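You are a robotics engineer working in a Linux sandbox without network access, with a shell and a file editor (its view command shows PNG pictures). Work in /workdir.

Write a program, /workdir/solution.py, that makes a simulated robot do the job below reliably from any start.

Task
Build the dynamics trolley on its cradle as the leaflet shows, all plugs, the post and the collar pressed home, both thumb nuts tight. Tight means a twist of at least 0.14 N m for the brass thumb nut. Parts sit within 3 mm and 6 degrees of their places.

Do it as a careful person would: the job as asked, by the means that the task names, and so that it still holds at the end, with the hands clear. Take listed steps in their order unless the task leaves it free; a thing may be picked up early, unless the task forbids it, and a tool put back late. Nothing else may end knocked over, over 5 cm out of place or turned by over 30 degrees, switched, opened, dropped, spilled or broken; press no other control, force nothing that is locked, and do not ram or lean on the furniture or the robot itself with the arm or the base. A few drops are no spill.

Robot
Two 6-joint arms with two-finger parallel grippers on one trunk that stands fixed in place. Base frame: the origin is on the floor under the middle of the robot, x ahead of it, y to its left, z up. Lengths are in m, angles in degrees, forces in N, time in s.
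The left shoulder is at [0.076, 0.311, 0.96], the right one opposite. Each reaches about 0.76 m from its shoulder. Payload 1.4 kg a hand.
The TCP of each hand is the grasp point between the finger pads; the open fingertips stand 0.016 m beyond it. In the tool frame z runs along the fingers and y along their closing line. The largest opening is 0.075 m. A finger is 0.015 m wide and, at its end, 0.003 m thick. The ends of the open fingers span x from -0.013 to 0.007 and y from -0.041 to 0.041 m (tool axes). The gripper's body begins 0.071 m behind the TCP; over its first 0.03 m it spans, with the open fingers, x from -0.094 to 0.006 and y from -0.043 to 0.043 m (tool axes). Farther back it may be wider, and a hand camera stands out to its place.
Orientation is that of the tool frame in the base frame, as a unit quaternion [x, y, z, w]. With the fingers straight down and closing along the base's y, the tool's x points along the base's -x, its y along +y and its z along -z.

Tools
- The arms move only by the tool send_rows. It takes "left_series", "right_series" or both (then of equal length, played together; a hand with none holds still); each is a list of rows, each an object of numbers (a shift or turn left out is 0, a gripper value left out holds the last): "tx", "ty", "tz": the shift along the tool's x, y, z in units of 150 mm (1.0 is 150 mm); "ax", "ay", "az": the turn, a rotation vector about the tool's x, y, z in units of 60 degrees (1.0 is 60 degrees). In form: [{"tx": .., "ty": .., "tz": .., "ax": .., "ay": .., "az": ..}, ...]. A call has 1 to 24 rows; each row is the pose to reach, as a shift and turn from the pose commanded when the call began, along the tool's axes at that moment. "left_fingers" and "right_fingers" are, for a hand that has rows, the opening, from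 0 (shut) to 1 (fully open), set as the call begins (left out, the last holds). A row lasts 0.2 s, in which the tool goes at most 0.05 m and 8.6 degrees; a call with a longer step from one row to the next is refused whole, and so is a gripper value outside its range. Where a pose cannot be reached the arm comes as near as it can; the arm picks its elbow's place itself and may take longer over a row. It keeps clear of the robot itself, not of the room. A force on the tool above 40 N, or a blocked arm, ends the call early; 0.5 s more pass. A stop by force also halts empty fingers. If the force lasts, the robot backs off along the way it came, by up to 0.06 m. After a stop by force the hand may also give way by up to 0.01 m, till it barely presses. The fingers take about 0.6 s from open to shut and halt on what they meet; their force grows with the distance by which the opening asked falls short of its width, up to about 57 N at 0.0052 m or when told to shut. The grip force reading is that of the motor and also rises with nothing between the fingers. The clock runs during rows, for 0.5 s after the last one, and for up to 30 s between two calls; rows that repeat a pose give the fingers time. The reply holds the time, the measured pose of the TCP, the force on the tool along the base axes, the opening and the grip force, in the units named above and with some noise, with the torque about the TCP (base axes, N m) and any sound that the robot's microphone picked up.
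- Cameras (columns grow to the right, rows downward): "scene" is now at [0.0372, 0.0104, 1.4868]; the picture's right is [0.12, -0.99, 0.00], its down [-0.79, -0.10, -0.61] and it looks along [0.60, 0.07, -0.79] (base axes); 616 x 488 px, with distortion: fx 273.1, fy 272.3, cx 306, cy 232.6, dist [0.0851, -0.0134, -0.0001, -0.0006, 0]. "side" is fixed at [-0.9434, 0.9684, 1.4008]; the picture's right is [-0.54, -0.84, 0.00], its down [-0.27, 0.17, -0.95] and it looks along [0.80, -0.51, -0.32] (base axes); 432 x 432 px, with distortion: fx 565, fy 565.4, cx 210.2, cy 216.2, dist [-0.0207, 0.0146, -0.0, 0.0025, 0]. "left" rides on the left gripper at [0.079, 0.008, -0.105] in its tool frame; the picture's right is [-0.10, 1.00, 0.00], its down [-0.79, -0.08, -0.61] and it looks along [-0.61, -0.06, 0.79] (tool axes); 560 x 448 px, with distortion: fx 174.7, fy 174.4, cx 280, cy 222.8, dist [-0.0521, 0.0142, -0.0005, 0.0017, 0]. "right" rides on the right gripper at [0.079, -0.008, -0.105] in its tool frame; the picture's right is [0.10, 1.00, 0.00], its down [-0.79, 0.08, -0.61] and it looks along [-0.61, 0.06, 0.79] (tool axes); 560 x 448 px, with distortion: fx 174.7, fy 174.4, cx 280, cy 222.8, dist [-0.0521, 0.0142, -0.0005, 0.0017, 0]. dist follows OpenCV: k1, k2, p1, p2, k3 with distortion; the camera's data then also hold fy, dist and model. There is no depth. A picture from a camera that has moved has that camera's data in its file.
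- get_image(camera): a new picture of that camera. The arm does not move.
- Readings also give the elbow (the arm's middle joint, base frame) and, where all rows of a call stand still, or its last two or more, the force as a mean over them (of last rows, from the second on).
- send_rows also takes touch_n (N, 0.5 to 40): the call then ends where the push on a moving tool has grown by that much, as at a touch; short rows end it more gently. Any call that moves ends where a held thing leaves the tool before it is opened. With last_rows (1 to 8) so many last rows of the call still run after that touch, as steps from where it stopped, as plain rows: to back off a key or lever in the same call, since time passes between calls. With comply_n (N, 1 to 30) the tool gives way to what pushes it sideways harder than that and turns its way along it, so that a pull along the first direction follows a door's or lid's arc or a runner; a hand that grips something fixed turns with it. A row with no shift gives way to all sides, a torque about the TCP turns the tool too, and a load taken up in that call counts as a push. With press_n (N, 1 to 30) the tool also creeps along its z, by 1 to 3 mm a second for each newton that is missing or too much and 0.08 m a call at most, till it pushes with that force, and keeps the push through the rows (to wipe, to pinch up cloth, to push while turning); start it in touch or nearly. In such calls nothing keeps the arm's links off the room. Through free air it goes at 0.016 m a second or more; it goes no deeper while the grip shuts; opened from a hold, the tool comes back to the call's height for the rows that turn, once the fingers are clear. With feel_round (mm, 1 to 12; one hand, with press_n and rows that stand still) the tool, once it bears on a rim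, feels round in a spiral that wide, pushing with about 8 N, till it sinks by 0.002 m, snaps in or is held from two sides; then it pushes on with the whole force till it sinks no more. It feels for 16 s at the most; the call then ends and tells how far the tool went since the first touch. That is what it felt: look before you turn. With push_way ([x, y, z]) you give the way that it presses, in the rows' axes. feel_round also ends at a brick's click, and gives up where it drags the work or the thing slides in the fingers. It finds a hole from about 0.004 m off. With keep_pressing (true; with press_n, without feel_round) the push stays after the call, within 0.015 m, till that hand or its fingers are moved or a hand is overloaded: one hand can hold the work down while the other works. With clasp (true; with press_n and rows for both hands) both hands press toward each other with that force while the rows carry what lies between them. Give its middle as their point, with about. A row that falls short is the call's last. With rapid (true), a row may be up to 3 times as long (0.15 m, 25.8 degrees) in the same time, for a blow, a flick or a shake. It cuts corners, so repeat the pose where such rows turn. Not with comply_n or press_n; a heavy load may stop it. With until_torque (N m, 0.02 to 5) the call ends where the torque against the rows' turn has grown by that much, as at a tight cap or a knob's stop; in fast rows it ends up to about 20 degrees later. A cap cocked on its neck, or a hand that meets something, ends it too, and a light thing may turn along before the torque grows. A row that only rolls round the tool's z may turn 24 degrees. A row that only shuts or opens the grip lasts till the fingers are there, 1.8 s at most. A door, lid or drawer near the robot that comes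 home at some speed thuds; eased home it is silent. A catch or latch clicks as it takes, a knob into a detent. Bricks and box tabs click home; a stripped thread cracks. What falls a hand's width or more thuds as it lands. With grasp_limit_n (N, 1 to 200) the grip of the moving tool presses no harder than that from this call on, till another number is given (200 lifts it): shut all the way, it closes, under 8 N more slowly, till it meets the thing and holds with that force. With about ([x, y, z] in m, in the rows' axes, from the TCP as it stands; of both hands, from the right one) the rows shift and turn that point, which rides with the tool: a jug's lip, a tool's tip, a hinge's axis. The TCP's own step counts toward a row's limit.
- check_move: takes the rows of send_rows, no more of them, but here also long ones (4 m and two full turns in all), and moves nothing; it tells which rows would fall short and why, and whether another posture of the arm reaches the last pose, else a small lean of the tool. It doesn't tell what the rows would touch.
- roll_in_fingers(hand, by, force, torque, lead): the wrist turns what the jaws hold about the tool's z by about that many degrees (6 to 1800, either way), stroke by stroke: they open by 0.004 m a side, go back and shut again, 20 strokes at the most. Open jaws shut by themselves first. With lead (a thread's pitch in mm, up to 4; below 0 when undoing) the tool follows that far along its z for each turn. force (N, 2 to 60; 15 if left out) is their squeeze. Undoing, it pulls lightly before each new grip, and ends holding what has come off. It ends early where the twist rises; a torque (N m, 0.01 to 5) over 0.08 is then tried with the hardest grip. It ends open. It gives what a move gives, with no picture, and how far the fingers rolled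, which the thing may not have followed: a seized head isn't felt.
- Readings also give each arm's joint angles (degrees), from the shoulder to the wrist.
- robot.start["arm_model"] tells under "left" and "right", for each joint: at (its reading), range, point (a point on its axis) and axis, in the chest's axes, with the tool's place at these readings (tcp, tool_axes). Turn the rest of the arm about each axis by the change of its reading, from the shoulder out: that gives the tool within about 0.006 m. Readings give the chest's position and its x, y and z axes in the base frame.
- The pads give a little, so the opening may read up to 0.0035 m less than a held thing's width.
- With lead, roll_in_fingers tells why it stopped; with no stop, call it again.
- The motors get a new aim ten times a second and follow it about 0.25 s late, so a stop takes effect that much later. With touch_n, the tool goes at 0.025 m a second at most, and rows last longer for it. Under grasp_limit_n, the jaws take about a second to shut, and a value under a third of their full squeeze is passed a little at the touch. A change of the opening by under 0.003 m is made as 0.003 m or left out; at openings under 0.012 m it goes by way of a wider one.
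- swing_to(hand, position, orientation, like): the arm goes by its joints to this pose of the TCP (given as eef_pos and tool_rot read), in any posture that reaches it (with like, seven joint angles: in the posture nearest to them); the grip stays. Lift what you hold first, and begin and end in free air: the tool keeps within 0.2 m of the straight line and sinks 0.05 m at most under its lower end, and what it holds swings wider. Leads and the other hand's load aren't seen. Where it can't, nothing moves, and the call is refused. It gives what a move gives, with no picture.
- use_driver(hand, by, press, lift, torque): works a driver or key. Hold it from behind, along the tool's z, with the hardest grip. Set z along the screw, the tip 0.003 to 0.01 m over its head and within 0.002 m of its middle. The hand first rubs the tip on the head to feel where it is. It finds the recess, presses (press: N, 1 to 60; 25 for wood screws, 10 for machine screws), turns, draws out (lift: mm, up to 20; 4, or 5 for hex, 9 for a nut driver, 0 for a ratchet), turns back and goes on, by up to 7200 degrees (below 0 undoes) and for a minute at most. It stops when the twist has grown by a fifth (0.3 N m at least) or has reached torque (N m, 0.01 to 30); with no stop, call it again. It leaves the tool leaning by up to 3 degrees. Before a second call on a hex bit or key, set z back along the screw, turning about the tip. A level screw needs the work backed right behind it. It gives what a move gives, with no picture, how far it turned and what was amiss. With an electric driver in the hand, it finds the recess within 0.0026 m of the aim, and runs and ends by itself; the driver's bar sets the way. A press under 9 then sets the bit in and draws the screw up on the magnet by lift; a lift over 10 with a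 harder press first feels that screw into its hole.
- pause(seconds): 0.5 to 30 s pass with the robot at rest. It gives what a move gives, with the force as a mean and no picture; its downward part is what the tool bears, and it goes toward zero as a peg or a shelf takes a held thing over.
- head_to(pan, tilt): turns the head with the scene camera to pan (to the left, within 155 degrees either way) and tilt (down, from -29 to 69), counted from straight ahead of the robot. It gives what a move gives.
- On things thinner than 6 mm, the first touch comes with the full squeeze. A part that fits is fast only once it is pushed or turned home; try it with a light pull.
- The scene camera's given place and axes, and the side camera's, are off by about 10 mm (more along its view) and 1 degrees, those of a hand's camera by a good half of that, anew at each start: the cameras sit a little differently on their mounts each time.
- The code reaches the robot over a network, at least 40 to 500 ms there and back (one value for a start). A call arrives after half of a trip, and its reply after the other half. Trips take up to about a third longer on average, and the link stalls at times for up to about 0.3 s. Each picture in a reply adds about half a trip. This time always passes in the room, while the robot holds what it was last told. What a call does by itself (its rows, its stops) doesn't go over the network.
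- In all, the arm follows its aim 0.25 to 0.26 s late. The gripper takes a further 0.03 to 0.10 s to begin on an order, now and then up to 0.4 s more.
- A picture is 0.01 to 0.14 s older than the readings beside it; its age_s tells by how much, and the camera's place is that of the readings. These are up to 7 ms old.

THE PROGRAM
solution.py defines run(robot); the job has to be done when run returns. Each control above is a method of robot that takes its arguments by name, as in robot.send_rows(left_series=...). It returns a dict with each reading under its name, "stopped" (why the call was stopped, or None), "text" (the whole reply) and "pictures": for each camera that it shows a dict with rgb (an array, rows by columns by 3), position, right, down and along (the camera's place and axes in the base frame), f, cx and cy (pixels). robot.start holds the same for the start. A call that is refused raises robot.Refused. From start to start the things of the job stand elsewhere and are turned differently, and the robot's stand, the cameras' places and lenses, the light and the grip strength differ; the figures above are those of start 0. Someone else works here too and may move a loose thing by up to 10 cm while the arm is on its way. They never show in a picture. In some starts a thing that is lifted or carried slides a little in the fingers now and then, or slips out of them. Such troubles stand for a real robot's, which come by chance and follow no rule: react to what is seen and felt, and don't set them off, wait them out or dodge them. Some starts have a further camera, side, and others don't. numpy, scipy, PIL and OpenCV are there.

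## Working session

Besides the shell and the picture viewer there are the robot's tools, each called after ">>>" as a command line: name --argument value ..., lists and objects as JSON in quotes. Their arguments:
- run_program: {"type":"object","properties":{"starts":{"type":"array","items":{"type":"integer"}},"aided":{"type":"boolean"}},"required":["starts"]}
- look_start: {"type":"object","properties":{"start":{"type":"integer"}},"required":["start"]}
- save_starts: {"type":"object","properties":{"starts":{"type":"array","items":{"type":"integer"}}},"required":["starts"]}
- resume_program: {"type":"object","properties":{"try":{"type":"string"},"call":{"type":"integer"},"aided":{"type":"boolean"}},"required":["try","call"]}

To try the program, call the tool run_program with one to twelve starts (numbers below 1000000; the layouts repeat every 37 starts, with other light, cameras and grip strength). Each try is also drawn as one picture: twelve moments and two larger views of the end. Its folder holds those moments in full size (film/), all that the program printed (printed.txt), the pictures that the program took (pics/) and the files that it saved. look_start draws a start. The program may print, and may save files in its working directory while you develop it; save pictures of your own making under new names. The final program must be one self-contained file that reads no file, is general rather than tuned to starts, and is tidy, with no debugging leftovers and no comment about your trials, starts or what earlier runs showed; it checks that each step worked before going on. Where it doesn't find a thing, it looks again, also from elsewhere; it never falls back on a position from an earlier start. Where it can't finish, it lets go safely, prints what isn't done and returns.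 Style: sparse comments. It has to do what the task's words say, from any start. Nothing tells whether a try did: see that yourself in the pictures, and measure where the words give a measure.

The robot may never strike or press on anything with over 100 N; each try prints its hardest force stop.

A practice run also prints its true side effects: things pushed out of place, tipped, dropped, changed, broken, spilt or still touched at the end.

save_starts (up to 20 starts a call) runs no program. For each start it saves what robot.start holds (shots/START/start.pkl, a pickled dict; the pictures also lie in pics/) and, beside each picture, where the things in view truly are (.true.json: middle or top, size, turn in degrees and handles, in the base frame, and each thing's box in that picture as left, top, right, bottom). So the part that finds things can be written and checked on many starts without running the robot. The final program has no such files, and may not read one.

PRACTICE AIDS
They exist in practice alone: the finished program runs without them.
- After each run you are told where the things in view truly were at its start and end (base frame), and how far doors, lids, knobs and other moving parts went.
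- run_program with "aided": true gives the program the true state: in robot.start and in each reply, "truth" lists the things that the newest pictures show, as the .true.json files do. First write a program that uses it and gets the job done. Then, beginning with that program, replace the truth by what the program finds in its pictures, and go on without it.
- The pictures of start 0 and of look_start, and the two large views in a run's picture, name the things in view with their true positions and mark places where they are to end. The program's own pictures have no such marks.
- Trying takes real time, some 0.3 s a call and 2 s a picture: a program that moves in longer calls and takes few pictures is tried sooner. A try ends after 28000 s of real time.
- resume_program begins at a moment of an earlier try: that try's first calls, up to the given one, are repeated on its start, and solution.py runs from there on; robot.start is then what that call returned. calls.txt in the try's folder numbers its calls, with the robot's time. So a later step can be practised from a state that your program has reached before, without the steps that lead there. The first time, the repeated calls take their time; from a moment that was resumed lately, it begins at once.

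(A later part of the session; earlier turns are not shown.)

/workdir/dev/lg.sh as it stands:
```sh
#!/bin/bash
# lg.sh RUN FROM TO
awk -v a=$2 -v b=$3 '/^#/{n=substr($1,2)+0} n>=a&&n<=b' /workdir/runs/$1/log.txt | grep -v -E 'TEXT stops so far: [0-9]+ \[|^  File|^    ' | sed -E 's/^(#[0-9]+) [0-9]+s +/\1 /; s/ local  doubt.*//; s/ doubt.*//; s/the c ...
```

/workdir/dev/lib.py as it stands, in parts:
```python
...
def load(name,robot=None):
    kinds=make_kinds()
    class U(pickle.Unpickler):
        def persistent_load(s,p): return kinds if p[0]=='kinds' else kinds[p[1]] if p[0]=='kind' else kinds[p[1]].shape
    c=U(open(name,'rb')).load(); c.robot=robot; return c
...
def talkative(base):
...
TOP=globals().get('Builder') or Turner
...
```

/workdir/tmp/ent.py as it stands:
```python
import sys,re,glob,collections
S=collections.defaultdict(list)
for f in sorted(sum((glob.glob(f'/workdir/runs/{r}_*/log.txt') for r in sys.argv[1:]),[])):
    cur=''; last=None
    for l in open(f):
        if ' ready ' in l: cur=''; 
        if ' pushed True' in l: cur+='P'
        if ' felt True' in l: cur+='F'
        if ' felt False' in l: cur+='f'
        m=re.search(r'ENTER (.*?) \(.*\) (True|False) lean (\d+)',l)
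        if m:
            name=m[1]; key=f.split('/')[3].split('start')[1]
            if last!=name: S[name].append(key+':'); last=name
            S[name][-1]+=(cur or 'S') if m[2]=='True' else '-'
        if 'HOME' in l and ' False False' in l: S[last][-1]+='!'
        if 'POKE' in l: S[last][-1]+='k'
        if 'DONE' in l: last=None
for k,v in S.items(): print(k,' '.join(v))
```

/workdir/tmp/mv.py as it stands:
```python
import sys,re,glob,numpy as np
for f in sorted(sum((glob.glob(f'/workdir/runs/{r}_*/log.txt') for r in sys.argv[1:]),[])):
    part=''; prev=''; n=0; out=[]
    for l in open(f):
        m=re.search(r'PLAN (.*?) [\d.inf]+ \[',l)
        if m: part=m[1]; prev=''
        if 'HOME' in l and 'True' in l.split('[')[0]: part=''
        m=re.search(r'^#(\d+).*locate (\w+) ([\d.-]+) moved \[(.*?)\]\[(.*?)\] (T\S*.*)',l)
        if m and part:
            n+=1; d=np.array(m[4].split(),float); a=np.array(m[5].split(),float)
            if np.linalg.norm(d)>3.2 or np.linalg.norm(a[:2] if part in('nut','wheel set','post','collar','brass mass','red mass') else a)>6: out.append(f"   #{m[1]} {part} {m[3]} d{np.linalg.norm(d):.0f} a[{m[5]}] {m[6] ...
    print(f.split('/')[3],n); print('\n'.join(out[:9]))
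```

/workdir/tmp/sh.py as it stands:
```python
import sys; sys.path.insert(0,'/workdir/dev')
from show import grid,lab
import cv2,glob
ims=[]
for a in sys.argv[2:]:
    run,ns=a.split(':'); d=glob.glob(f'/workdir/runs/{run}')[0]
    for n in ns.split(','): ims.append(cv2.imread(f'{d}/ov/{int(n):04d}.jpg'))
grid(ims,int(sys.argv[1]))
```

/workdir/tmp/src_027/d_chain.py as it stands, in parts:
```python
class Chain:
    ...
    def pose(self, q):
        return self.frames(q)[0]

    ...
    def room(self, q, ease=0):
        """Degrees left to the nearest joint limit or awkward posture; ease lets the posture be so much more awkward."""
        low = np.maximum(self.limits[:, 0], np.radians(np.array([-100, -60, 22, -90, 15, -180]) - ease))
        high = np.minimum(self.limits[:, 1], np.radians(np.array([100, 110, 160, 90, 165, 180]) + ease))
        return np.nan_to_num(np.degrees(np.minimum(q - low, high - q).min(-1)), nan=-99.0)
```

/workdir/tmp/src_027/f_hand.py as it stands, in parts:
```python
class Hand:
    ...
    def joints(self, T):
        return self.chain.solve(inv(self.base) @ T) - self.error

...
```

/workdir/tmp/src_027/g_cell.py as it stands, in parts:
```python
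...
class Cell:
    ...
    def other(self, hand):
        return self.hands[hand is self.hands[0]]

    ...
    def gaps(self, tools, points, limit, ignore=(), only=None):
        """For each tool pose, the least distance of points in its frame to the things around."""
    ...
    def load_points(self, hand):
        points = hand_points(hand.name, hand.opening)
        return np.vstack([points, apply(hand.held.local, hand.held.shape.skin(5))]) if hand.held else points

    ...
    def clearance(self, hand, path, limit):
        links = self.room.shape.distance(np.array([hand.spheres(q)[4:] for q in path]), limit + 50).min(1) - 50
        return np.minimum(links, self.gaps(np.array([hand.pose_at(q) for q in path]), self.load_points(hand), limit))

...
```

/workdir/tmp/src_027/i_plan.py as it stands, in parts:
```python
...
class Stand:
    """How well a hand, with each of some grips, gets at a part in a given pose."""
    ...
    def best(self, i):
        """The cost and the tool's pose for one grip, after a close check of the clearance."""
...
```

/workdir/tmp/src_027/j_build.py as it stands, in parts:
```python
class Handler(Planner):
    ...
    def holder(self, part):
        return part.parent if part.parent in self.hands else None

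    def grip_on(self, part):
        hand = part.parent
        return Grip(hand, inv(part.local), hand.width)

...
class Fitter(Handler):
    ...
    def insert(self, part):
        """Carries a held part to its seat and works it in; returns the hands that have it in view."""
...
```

View /workdir/tmp/a.png

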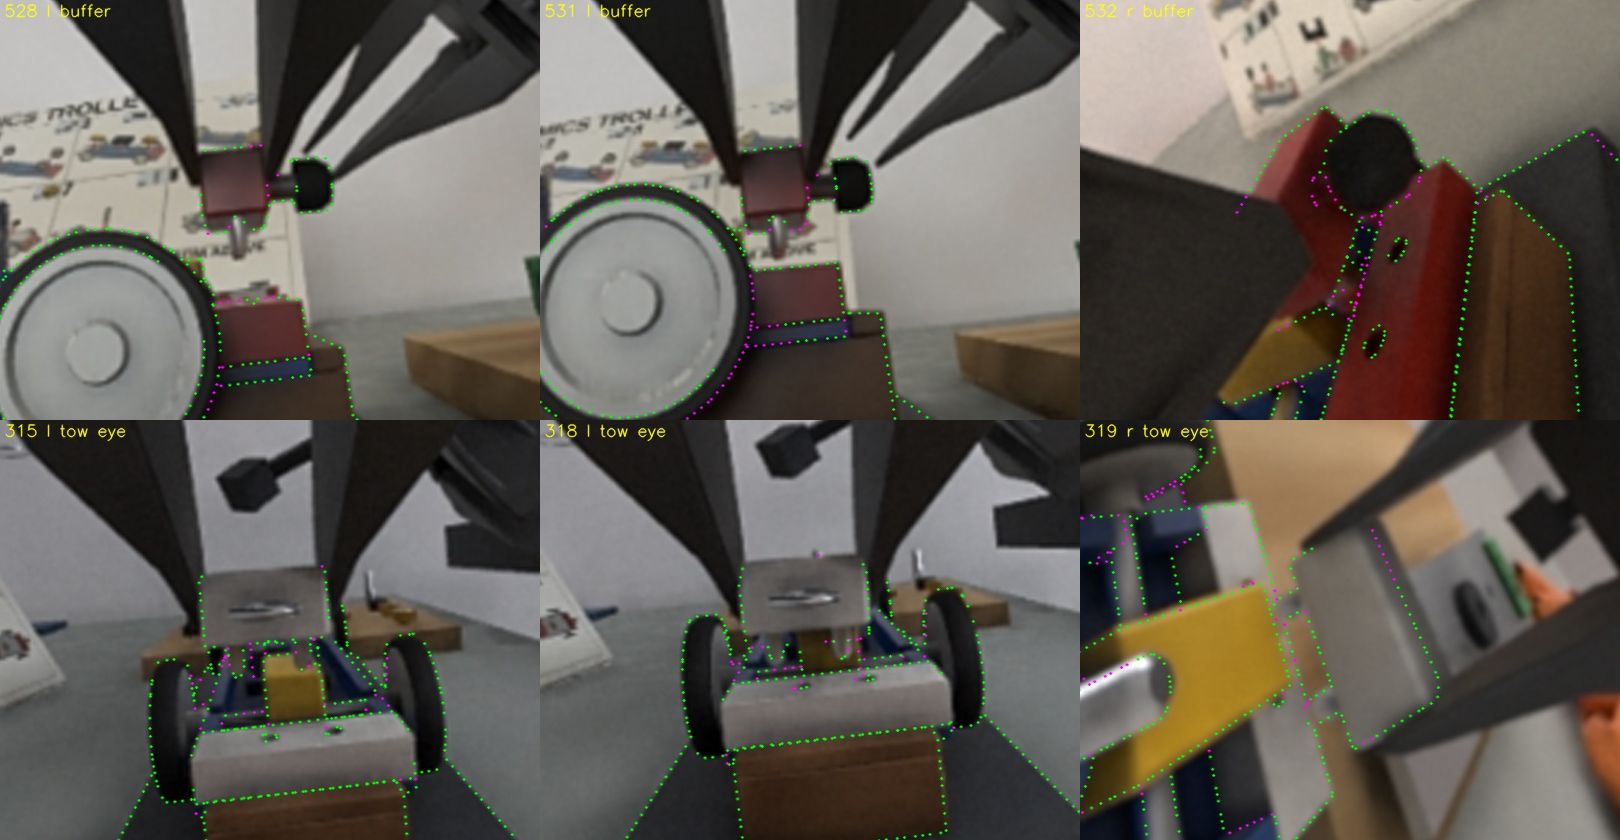

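```bash
cd /workdir
bash dev/lg.sh 027_start26 398 416; ls runs/027_start26/*.pkl runs/027_start2/*.pkl| tr '\n' ' '; cat > tmp/t.py <<'E'
import sys; sys.path.insert(0,'/workdir/dev')
from lib import *
Dev=talkative(TOP)
c=load(glob.glob('runs/027_start26/x*.pkl')[0]); p=c.current; h=c.holder(p)
print(np.degrees(h.q), h.room(h.pose), np.degrees(c.other(h).q-c.other(h).home))
g=c.grip_on(p); S=Stand(c,h,p,p.carrier.pose@p.place,g.pose[None],np.array([g.width]),p.travel+10,1,True); cost,tool=S.best(0); goal=h.joints(at(z=p.travel+17)@tool); print(cost,np.degrees(goal))
print('clear',c.clearance(h,[h.q,goal],22))
for lift in (0,10,20,30,60,140):
    T=at(z=lift)@h.pose; print(lift,h.room(T),c.clearance(h,[h.joints(T)],22),[ (b.name,c.gaps(T,c.load_points(h),22,only=[b]).round(1)) for b in c.things+[c.room,c.table] if c.gaps(T,c.load_points(h),22,only=[b])<22])
E
python3 tmp/t.py
```

```text
#398 TEXT heard: snap [0.1 0.7 21.2]
#398 press [0 0 -15] [-3.1 -1.0 -3.6]1 T[-3.7 -0.3 1.4]/2 F[0 1 21] [0 1 21]
#400 HOME buffer True True [-1.5 -1.9 0.6]1 T[-3.7 -0.3 1.4]/2 F[2 2 1]
#404 DONE 6 buffer
#404 PLAN deck 1.4 [('l', 54, 10)] 2s
#406 look l board 0.78 deck 0.76
#408 look l board 0.78 deck 0.74
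#411 closed 53.8/54.0 [0.2 -0.1 0.1][0.1 0.3 0]
#412 look l board 0.75 deck 0.72
#414 TROUBLE Trouble the left arm has no free way travel204<insert232<bring34<fit90
Fitting the deck, attempt 1: the left arm has no free way.
#416 PLAN deck 0.2 [('l', 54, 10)] 0s
#416 TROUBLE Trouble the left arm has no free way travel204<insert232<bring34<fit90
Fitting the deck, attempt 2: the left arm has no free way.
runs/027_start2/log.pkl runs/027_start2/s16.pkl runs/027_start2/s229.pkl runs/027_start2/s274.pkl runs/027_start2/s304.pkl runs/027_start2/s396.pkl runs/027_start2/s437.pkl runs/027_start2/s467.pkl runs/027_start2/s50.pkl runs/027_start2/s83.pkl runs/027_start2/x655.pkl runs/027_start26/log.pkl runs/027_start26/s136.pkl runs/027_start26/s16.pkl runs/027_start26/s174.pkl runs/027_start26/s270.pkl runs/027_start26/s301.pkl runs/027_start26/s355.pkl runs/027_start26/s404.pkl runs/027_start26/s80.pkl runs/027_start26/x424.pkl [ -2.84  49.98  70.19  58.27  80.5  -84.9 ] 29.7335190416662 [-0.16 -0.48  0.05  0.01 -0.38  0.32]
0.22893350132049609 [ 40.26  51.86  57.89  62.19  82.84 -48.87]
clear [16.59 17.  ]
0 29.7335190416662 [16.58] [('room', np.float64(16.6))]
10 27.96777726747749 [16.58] [('room', np.float64(16.6))]
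20 26.154495041557894 [16.58] [('room', np.float64(16.6))]
30 24.291837840745675 [16.58] [('room', np.float64(16.6))]
60 18.377774001828733 [16.58] [('room', np.float64(16.6))]
140 -1.470712018417792 [22.] []
```

```bash
cd /workdir && ls && wc -l src/* && cat tmp/o1.txt tmp/o2.txt | tail -20; ls tmp/ep | wc -l; ps aux | grep rec.py | head
```

```text
dev
pics
runs
shots
solution.py
src
start0
tmp
   209 src/a_geom.py
   176 src/b_models.py
   132 src/c_view.py
    66 src/d_chain.py
   176 src/e_belief.py
   119 src/f_hand.py
   261 src/g_cell.py
   277 src/h_find.py
   185 src/i_plan.py
   397 src/j_build.py
    91 src/k_turn.py
   128 src/l_run.py
  2217 total
numpy/linalg/_linalg.py:2431: RuntimeWarning: invalid value encountered in det
  r = _umath_linalg.det(a, signature=signature)
104
agent     9354  0.0  0.0   4320  2696 ?        S    23:07   0:00 grep rec.py
```

```bash
cd /workdir && cat src/a_geom.py src/b_models.py
```

```text
"""Builds the dynamics trolley. Lengths are in mm, poses are 4 x 4 matrices."""
import bisect
import collections
import contextlib
import functools
import heapq
import itertools

import cv2
import numpy as np
from scipy.spatial import ConvexHull
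from scipy.spatial.transform import Rotation

EX, EY, EZ = np.eye(3)
HANDS = ('left', 'right')


def at(x=0.0, y=0.0, z=0.0):
    T = np.eye(4)
    T[:3, 3] = x, y, z
    return T


def step(d):
    """The pose for a shift d[:3] and a rotation vector d[3:]."""
    T = at(*d[:3])
    T[:3, :3] = cv2.Rodrigues(np.array(d[3:], float))[0]
    return T


def rotvec(R):
    w = np.array([R[2, 1] - R[1, 2], R[0, 2] - R[2, 0], R[1, 0] - R[0, 1]]) / 2
    s, c = np.linalg.norm(w), (R[0, 0] + R[1, 1] + R[2, 2] - 1) / 2
    if s > 1e-6:
        return w * np.arctan2(s, c) / s
    return w if c > 0 else Rotation.from_matrix(R[:3, :3]).as_rotvec()


def unstep(T):
    return np.r_[T[:3, 3], rotvec(T)]


def turn(axis, degrees):
    return step(np.r_[0, 0, 0, np.asarray(axis) * np.radians(degrees)])


def inv(T):
    out = T.copy()
    out[..., :3, :3] = np.swapaxes(T[..., :3, :3], -1, -2)
    out[..., :3, 3:] = -out[..., :3, :3] @ T[..., :3, 3:]
    return out


def apply(T, points):
    if T.ndim == 2:
        return np.asarray(points) @ T[:3, :3].T + T[:3, 3]
    return points @ np.swapaxes(T[..., :3, :3], -1, -2) + T[..., None, :3, 3]


def blend(A, B, share):
    return A @ step(unstep(inv(A) @ B) * share)


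def angle(A, B):
    return np.degrees(np.linalg.norm(rotvec(A[:3, :3].T @ B[:3, :3])))


def norm(v):
    return np.linalg.norm(v, axis=-1)


def unit(v):
    return v / np.maximum(norm(v)[..., None], 1e-12)


def skew(v):
    return np.array([[0, -v[2], v[1]], [v[2], 0, -v[0]], [-v[1], v[0], 0]])


def twist_map(T):
    """Maps a small step in the frame T to a twist about the world's origin."""
    R = T[:3, :3]
    return np.block([[R, skew(T[:3, 3]) @ R], [np.zeros((3, 3)), R]])


class Solid:
    """A convex piece of one colour. Colour None hides what lies behind it."""

    def __init__(self, corners, colour, drawn=True, hard=True):
        self.corners = np.array(corners, float)
        self.colour = colour
        self.drawn = drawn and colour is not None
        self.hard = hard
        self.hull = ConvexHull(self.corners)
        eq = self.hull.equations
        self.planes = eq[np.unique(eq.round(5) + 0.0, axis=0, return_index=True)[1]]

    def edges(self):
        """Corner pairs with the normals of the two faces that meet there."""
        hull = self.hull
        for a, (simplex, others) in enumerate(zip(hull.simplices, hull.neighbors)):
            for k, b in enumerate(others):
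                n, m = hull.equations[a, :3], hull.equations[b, :3]
                if a < b and n @ m < 0.9999:
                    yield simplex[k - 1], simplex[k - 2], n, m


def box(x, y, z, colour, **kw):
    """Each extent is a pair of bounds or a half width."""
    spans = [(-s, s) if np.isscalar(s) else s for s in (x, y, z)]
    return Solid(list(itertools.product(*spans)), colour, **kw)


def rod(axis, centre, span, radius, colour, tip=None, **kw):
    """A cylinder or cone along axis 0, 1 or 2; centre gives the two other coordinates."""
    a = np.linspace(0, 2 * np.pi, 32 if radius > 8 else 20, endpoint=False)
    ring = np.c_[np.cos(a), np.sin(a)]
    ends = zip(span, (radius, radius if tip is None else tip))
    return Solid(np.vstack([np.insert(ring * r + centre, axis, h, 1) for h, r in ends]), colour, **kw)


def hole(x, y, z, radius, colour):
    return rod(2, (x, y), (z - 0.1, z + 0.05), radius, colour, hard=False)


class Shape:
    def __init__(self, *solids):
        self.solids = solids
        self.corners = np.vstack([s.corners for s in solids])
        self.low = np.array([s.corners.min(0) for s in solids])
        self.high = np.array([s.corners.max(0) for s in solids])
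        self.centres = (self.low + self.high) / 2
        self.radii = norm(self.high - self.low) / 2
        self.centre = (self.low.min(0) + self.high.max(0)) / 2
        self.radius = norm(self.corners - self.centre).max()
        self.colours = np.array([s.colour or (-1, -1, -1) for s in solids], float)
        rows, first = [], 0
        for k, s in enumerate(solids):
            for i, j, n, m in s.edges() if s.drawn else ():
                length = norm(s.corners[j] - s.corners[i])
                count = int(length / 0.9) + 1
                t = (np.arange(count) + 0.5) / count
                rows.append(np.c_[t, np.tile(np.r_[first + i, first + j, k, length / count, n, m], (count, 1))])
            first += len(s.corners)
        rows = np.vstack(rows) if rows else np.zeros((0, 11))
        self.share, self.ends, self.owner = rows[:, :1], rows[:, 1:3].astype(int), rows[:, 3].astype(int)
        self.length, self.faces = rows[:, 4], rows[:, 5:].reshape(-1, 2, 3)
        a, b = self.corners[self.ends.T]
        self.points, self.tangents = a + (b - a) * self.share, unit(b - a)
        self._skins = {}

    def skin(self, spacing):
        """Points on the surface, for clearance checks."""
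        if spacing not in self._skins:
            hard = [s for s in self.solids if s.hard]
            points = [s.corners for s in hard]
            for tri in np.vstack([s.corners[s.hull.simplices] for s in hard]):
                n = int(norm(tri - np.roll(tri, 1, 0)).max() / spacing) + 1
                points.append(np.array([(i, j, n - i - j) for i in range(n + 1) for j in range(n + 1 - i)]) / n @ tri)
            points = np.vstack(points)
            self._skins[spacing] = points[np.unique(np.round(points / spacing) + 0.0, axis=0, return_index=True)[1]]
        return self._skins[spacing]

    def distance(self, points, limit):
        """Lower bounds of the points' distances to the shape, at most limit; negative inside."""
        out = np.full(points.shape[:-1], float(limit))
        near = ((points > self.low.min(0) - limit) & (points < self.high.max(0) + limit)).all(-1)
        if near.any():
            points, best = points[near], out[near]
            for k in np.flatnonzero((self.low - limit < points.max(0)).all(1) & (self.high + limit > points.min(0)).all(1)):
                solid = self.solids[k]
                gap = np.maximum(self.low[k] - points, points - self.high[k])
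                close = np.flatnonzero(np.maximum(np.maximum(gap[:, 0], gap[:, 1]), gap[:, 2]) < best)
                if solid.hard and len(close):
                    inner = (solid.planes[:, :3] @ points[close].T + solid.planes[:, 3:]).max(0)
                    inner = np.where(inner > 0, np.maximum(inner, norm(np.maximum(gap[close], 0))), inner)
                    best[close] = np.minimum(best[close], inner)
            out[near] = best
        return out


def cast(origin, rays, bodies):
    """For each ray the first hit among (shape, pose) pairs: body, solid and colour, as lit from above."""
    depth = np.full(len(rays), np.inf)
    body, solid = np.full((2, len(rays)), -1)
    colour = np.full((len(rays), 3), -1.0)
    for b, (shape, T) in enumerate(bodies):
        o = (origin - T[:3, 3]) @ T[:3, :3]
        c = shape.centre - o
        chosen = np.arange(len(rays))
        if c @ c > shape.radius ** 2:
            chosen = np.flatnonzero(rays @ (T[:3, :3] @ c) > np.sqrt(c @ c - shape.radius ** 2))
            if not len(chosen):
                continue
        d = rays[chosen] @ T[:3, :3]
        c = shape.centres - o
        reach = (c * c).sum(1) - shape.radii ** 2
        near = c @ d.T > np.where(reach > 0, np.sqrt(np.abs(reach)), -np.inf)[:, None]
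        for k in np.flatnonzero(near.any(1)):
            planes = shape.solids[k].planes
            rate = planes[:, :3] @ d[near[k]].T
            t = -(planes[:, :3] @ o + planes[:, 3])[:, None] / np.where(rate == 0, 1e-12, rate)
            entries = np.where(rate < 0, t, -np.inf)
            enter = entries.max(0)
            i = chosen[near[k]]
            hit = (enter > 0) & (enter < np.where(rate < 0, np.inf, t).min(0)) & (enter < depth[i])
            i, light = i[hit], 0.79 + 0.28 * (planes[entries[:, hit].argmax(0), :3] @ T[2, :3])
            depth[i], body[i], solid[i], colour[i] = enter[hit], b, k, shape.colours[k] * light[:, None]
    return body, solid, colour
GREY, WOOD, PLATE, BROWN = (140, 140, 129), (164, 129, 86), (60, 60, 60), (112, 76, 46)
BLUE, WHITE, RED, GREEN = (33, 58, 106), (212, 208, 202), (168, 45, 36), (50, 107, 62)
YELLOW, BRASS, BLACK, IRON = (185, 146, 40), (145, 113, 45), (40, 39, 41), (66, 65, 70)
STEEL, ALLOY, FINGER, WALL = (160, 157, 155), (150, 148, 152), (66, 63, 62), (220, 215, 210)
BOTH = (-1, 1)
TABLE = 740.0


def pins(*places):
    return [rod(2, p, span, 2, (215, 213, 215), tip) for p in places for span, tip in (((-7, 0), 2), ((-7, -10), 0.7))]


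def room_shapes(x, y):
    """The table top and what stands around it, for a cradle at x, y."""
    top = box((x - 243, x + 555), (y - 733, y + 800), (-30, 0), GREY, drawn=False)
    others = [box((-400, 163), 420, (600, 885), (70, 68, 70), drawn=False),
              box((-500, 2500), 2500, (-10, 0), (80, 80, 82), drawn=False),
              box((x + 560, x + 570), 2500, (0, 2500), WALL, drawn=False),
              box((-500, 1300), (y - 745, y - 733), (0, 2500), WALL, drawn=False),
              box((-500, 1300), (2000, 2010), (0, 2500), WALL, drawn=False),
              box((x + 165, x + 330), (y - 270, y + 270), (TABLE, TABLE + 260), (215, 208, 195), drawn=False),
              box((x + 25, x + 285), (y + 495, y + 780), (TABLE, TABLE + 50), None)]
    return Shape(top), Shape(*others)


def cradle_shape():
    solids = [box(147.7, 58.5, (0, 15.5), PLATE), box(130, 24.6, (15.5, 35.1), BROWN)]
    for s in BOTH:
        solids.append(box((s * 130.5, s * 138.7), 24.6, (15.5, 39.2), BROWN))
        solids += [box((s * 37.5, s * 52.6), (t * 29.5, t * 36.5), (15.5, 39.2), BROWN) for t in BOTH]
    return Shape(*solids)


def chassis_shape():
    solids = [box(130, 29, (35.1, 38.8), BLUE)]
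    for s, end, shade in ((-1, WHITE, (85, 82, 76)), (1, RED, (75, 12, 12))):
        solids += [box((s * 110, s * 130), 29, (38.8, 50.7), end), box(84.6, (s * 24.1, s * 29), (38.8, 50.7), BLUE),
                   rod(2, (s * 52, 0), (38.8, 65), 8, BLUE), rod(2, (s * 52, 0), (65, 82.7), 3, STEEL),
                   box((s * 31, s * 33.3), 17.8, (38.8, 47), BLUE, drawn=False)]
        for t in BOTH:
            x, wall = s * 88 + t * 12.5, (t * 24.1, t * 29)
            solids += [box((x - 7.2, x + 7.2), 8.6, (38.8, 49.2), BLUE), hole(x, 0, 49.2, 2.7, (8, 13, 26)),
                       hole(s * 120, t * 9, 50.7, 2.7, shade), box((s * 91.4, s * 110), wall, (38.8, 50.7), BLUE),
                       box((s * 84.6, s * 91.4), wall, (38.8, 43.7), (185, 182, 176)),
                       box((s * 13, s * 31), (t * 15.6, t * 17.8), (38.8, 47), BLUE, drawn=False)]
    return Shape(*solids)


@functools.lru_cache(64)
def hand_shape(hand, opening):
    """The gripper in its tool frame, with its camera and wrist."""
    levels = [(16, 5.8, -4.7, -0.25, 2.4), (6, 6.2, -15.6, -0.05, 3.9), (-4, 5, -23.7, 0.2, 6.5),
              (-16, 6.5, -35.4, 1.1, 8.6), (-30, 6, -47, 1.7, 15), (-50, 6.5, -80, 2, 28)]
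    side = 7.8 if hand == 'left' else -7.8
    solids = [box((-94, 7), 44, (-102, -57), None), rod(2, (-44, 0), (-205, -102), 33, None),
              box((-12, 74), (side - 5, side + 5), (-120, -109), None),
              box((73, 100), (side - 13, side + 13), (-129, -106), None)]
    for s in BOTH:
        rings = [[(x, s * (opening / 2 + y), z) for x, y in ((front, face), (front, out), (back, face), (back, 0.4 * face + 0.6 * out))]
                 for z, front, back, face, out in levels]
        solids += [Solid(rings[k] + rings[k + 1], FINGER, drawn=k < 4) for k in range(5)]
        solids.append(box((-92, 7), (s * (opening / 2 + 2), s * (opening / 2 + 29)), (-70, -50), None))
    return Shape(*solids)


@functools.lru_cache(None)
def hand_skin(hand, fine):
    """Points on the shut gripper, and the side to which each goes as it opens."""
    shape = hand_shape(hand, 20)
    frame, fingers = Shape(*shape.solids[:4]), Shape(*shape.solids[4:])
    if fine:
        tips, rest = fingers.skin(2.5), fingers.skin(6)
        points = [frame.skin(11), tips[tips[:, 2] > -6], rest[rest[:, 2] <= -6]]
    else:
        corners = np.unique(fingers.corners, axis=0)
        points = [Shape(shape.solids[0], shape.solids[3]).corners, corners[np.isin(corners[:, 2], (16, 6, -16, -50))]]
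    side = np.r_[np.zeros(len(points[0])), np.sign(np.vstack(points[1:])[:, 1])][:, None] * EY
    return np.vstack(points) - 10 * side, side


def hand_points(hand, opening, fine=True):
    points, side = hand_skin(hand, fine)
    return points + side * np.asarray(opening)[..., None, None] / 2


class Kind:
    """A sort of part. holds: (pose, half sizes, axes along which the fingers may close).

    turns: how many turns about z leave it unchanged. weight is in N. shows: the least score that it has in a picture.
    corner: the slopes along x and y with which it is lowered. poke: the opening of fingers that press on its top.
    falls: the height over its seat from which it slides home by itself.
    """

    def __init__(self, solids, holds, turns, pressed=False, weight=0.15, flips=False, shows=0.25, corner=(0, 0), poke=0, falls=2):
        self.shape = Shape(*solids)
        self.holds, self.pressed, self.weight, self.falls = holds, pressed, weight, falls
        self.round, self.flips, self.shows = turns > 2, flips, shows
        self.same = np.array([turn(EZ, 360 * k / turns) @ turn(EX, 180 * f) for f in range(1 + flips) for k in range(turns)])
        self.colour, self.corner, self.poke = solids[0].colour, np.r_[corner, 0], poke

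    def rocked(self, x, y):
        """The turn that takes the corner on those sides down."""
        return step(np.r_[0, 0, 0, np.cross(EZ, self.corner * (x, y, 0))])

    def grips(self):
        return make_grips(self)


def disc(radius, height, bore, colour, shade, **kw):
    solids = [rod(2, (0, 0), (0, height), radius, colour), hole(0, 0, height, bore, shade)]
    return Kind(solids, [(at(z=height / 2), (0, radius, height / 2), 'y')], 24, **kw)


def make_kinds():
    plug = pins((0, -9), (0, 9))
    block = [(at(0, y, 8.8), (8.7, 7.7, 8.8), 'x') for y in (-8, 8)] + [(at(z=8.8), (8.7, 15.7, 8.8), 'xy')]
    wheels = [rod(2, (0, 0), (-36.5, 36.5), 2.4, (135, 130, 128))]
    for s in BOTH:
        wheels += [rod(2, (0, 0), (s * 36.5, s * 43.8), 23, BLACK), rod(2, (0, 0), (s * 36.4, s * 43.9), 19.8, (190, 183, 172)),
                   rod(2, (0, 0), (s * 31, s * 36.5), 5, (180, 173, 162), drawn=False)]
    deck = [box(105, 27, (0, 6.2), ALLOY), rod(2, (0, 0), (6.2, 13.8), 12.8, BLACK), hole(0, 0, 13.8, 4, (12, 12, 12)),
            box((-100, -80), 20, (6.2, 11), GREEN)]
    for s in BOTH:
        deck += [hole(s * 52, 0, 6.2, 3.3, (60, 55, 52)), hole(-90, s * 9, 11, 2.5, (18, 50, 25))]
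    boss = [(turn(EZ, yaw) @ at(z=10), (12.8, 0, 3.8), 'x') for yaw in range(-60, 61, 15)]
    ring = rod(2, (-14, 0), (7.9, 10.1), 8, None)
    return {
        'wheel set': Kind(wheels, [(at(z=16.5), (0, 2.4, 8), 'y'), (at(z=40.1), (0, 23, 3.6), 'y'),
                                   (at(15, 0, 40.1), (7, 10, 3.7), 'z')], 24, weight=0.4, flips=True),
        'ballast': Kind([box(30, 15, (0, 20), IRON)], [(at(z=10), (30, 15, 10), 'xy')], 2, weight=2.6, corner=(0.05, 0.1)),
        'keeper': Kind([box(19.8, 8.6, (0, 14), YELLOW)] + pins((-12.5, 0), (12.5, 0)),
                       [(at(z=7), (19.8, 8.6, 7), 'xyz'), (at(11, 0, 7), (8.8, 8.6, 7), 'y')], 2, True),
        'tow eye': Kind([box(8.7, 15.7, (0, 17.6), WHITE), ring] + plug, block, 1, True),
        'buffer': Kind([box(8.7, 15.7, (0, 17.6), RED), rod(0, (0, 9), (8.7, 18), 3.8, STEEL),
                        rod(0, (0, 9), (18, 27.3), 7.8, BLACK)] + plug, block, 1, True),
        'deck': Kind(deck, [(at(z=3.1), (15, 27, 3.1), 'y'), *boss], 1, weight=1.5),
        'nut': Kind([rod(2, (0, 0), (4, 14), 10.8, BRASS), rod(2, (0, 0), (0, 4), 7, BRASS), hole(0, 0, 14, 3.2, (45, 30, 10))],
                    [(at(z=9), (0, 10.5, 5), 'y')], 24),
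        'post': Kind([rod(2, (0, 0), (0, 46), 5.6, (128, 124, 122)), rod(2, (0, 0), (-13, 0), 3.8, STEEL)],
                     [(at(z=30), (0, 5.6, 15), 'y')], 24, True, shows=-1),
        'brass mass': disc(24, 7, 6.5, BRASS, (110, 85, 55), weight=1, falls=10),
        'red mass': disc(24, 11, 6.5, RED, (80, 25, 20), weight=1, falls=10),
        'clip': Kind([box(9.6, 13.8, (0, 15.4), GREEN), box(14.8, 7, (12, 31.8), GREEN)] + plug,
                     [(at(z=23), (14.8, 7, 8.8), 'xy'), (at(z=7.5), (9.6, 13.8, 7.5), 'xy')], 2, True),
        'collar': disc(12, 14, 6.4, (52, 51, 54), (20, 18, 17), pressed=True, poke=15),
        'card': Kind([box(45, 1, (0, 25.8), BLACK)] + [box((s * 20.2, s * 45), 1, (25.8, 55), BLACK) for s in BOTH],
                     [(at(32.6, 0, 42), (12.4, 1, 13), 'y'), (at(z=19), (18, 1, 6.8), 'y')], 2, falls=8),
    }


ON_ITS_WHEELS = turn(EX, 90)
BOARD = box(125, 140, (0, 22), WOOD)
BOARDS = [
    ([box((s * 60, s * 85), (76, 124), (22, 32), WOOD, drawn=False) for s in BOTH]
     + [hole(83 + s * 12.5, y, 22, 3.3, (55, 38, 20)) for s in BOTH for y in (-105, -45)],
     [('deck', at(0, 100, 32)), ('ballast', at(-60, 35, 22)), ('wheel set', at(-76, -75, 45) @ ON_ITS_WHEELS),
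      ('wheel set', at(2, -75, 45) @ ON_ITS_WHEELS), ('keeper', at(83, -45, 22)), ('keeper', at(83, -105, 22))]),
    ([box(30, (110 + s * 1.5, 110 + s * 9), (22, 34), (160, 120, 78)) for s in BOTH],
     [('card', at(0, 110, 22)), ('clip', at(-85, 45, 22)), ('tow eye', at(-5, 45, 22)), ('buffer', at(65, 45, 22)),
      ('brass mass', at(-80, -25, 32)), ('brass mass', at(0, -25, 32)), ('red mass', at(80, -25, 32)),
      ('nut', at(-85, -100, 22)), ('nut', at(-20, -100, 22)), ('collar', at(35, -100, 22)), ('post', at(85, -100, 22))]),
]
# The leaflet's steps: the part, what carries it, its place there, and its way from the first touch to that place.
STEPS = [
    ('wheel set', 'chassis', at(88, 0, 46.2) @ ON_ITS_WHEELS, 8), ('wheel set', 'chassis', at(-88, 0, 46.2) @ ON_ITS_WHEELS, 8),
    ('ballast', 'chassis', at(0, 0, 38.8), 8),
    ('keeper', 'chassis', at(88, 0, 49.2), 10), ('keeper', 'chassis', at(-88, 0, 49.2), 10),
    ('tow eye', 'chassis', at(-120, 0, 50.7), 10), ('buffer', 'chassis', at(120, 0, 50.7), 10),
    ('deck', 'chassis', at(0, 0, 65), 17.7),
    ('nut', 'chassis', at(-52, 0, 77), 5.8), ('nut', 'chassis', at(52, 0, 77), 5.8),
    ('post', 'deck', at(0, 0, 13.8), 13),
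    ('brass mass', 'deck', at(0, 0, 13.8), 46), ('brass mass', 'deck', at(0, 0, 20.8), 39), ('red mass', 'deck', at(0, 0, 27.8), 32),
    ('clip', 'deck', at(-90, 0, 11), 10), ('collar', 'deck', at(0, 0, 38.8), 21),
    ('card', 'clip', at(0, 0, 15.4), 16.4),
]
```

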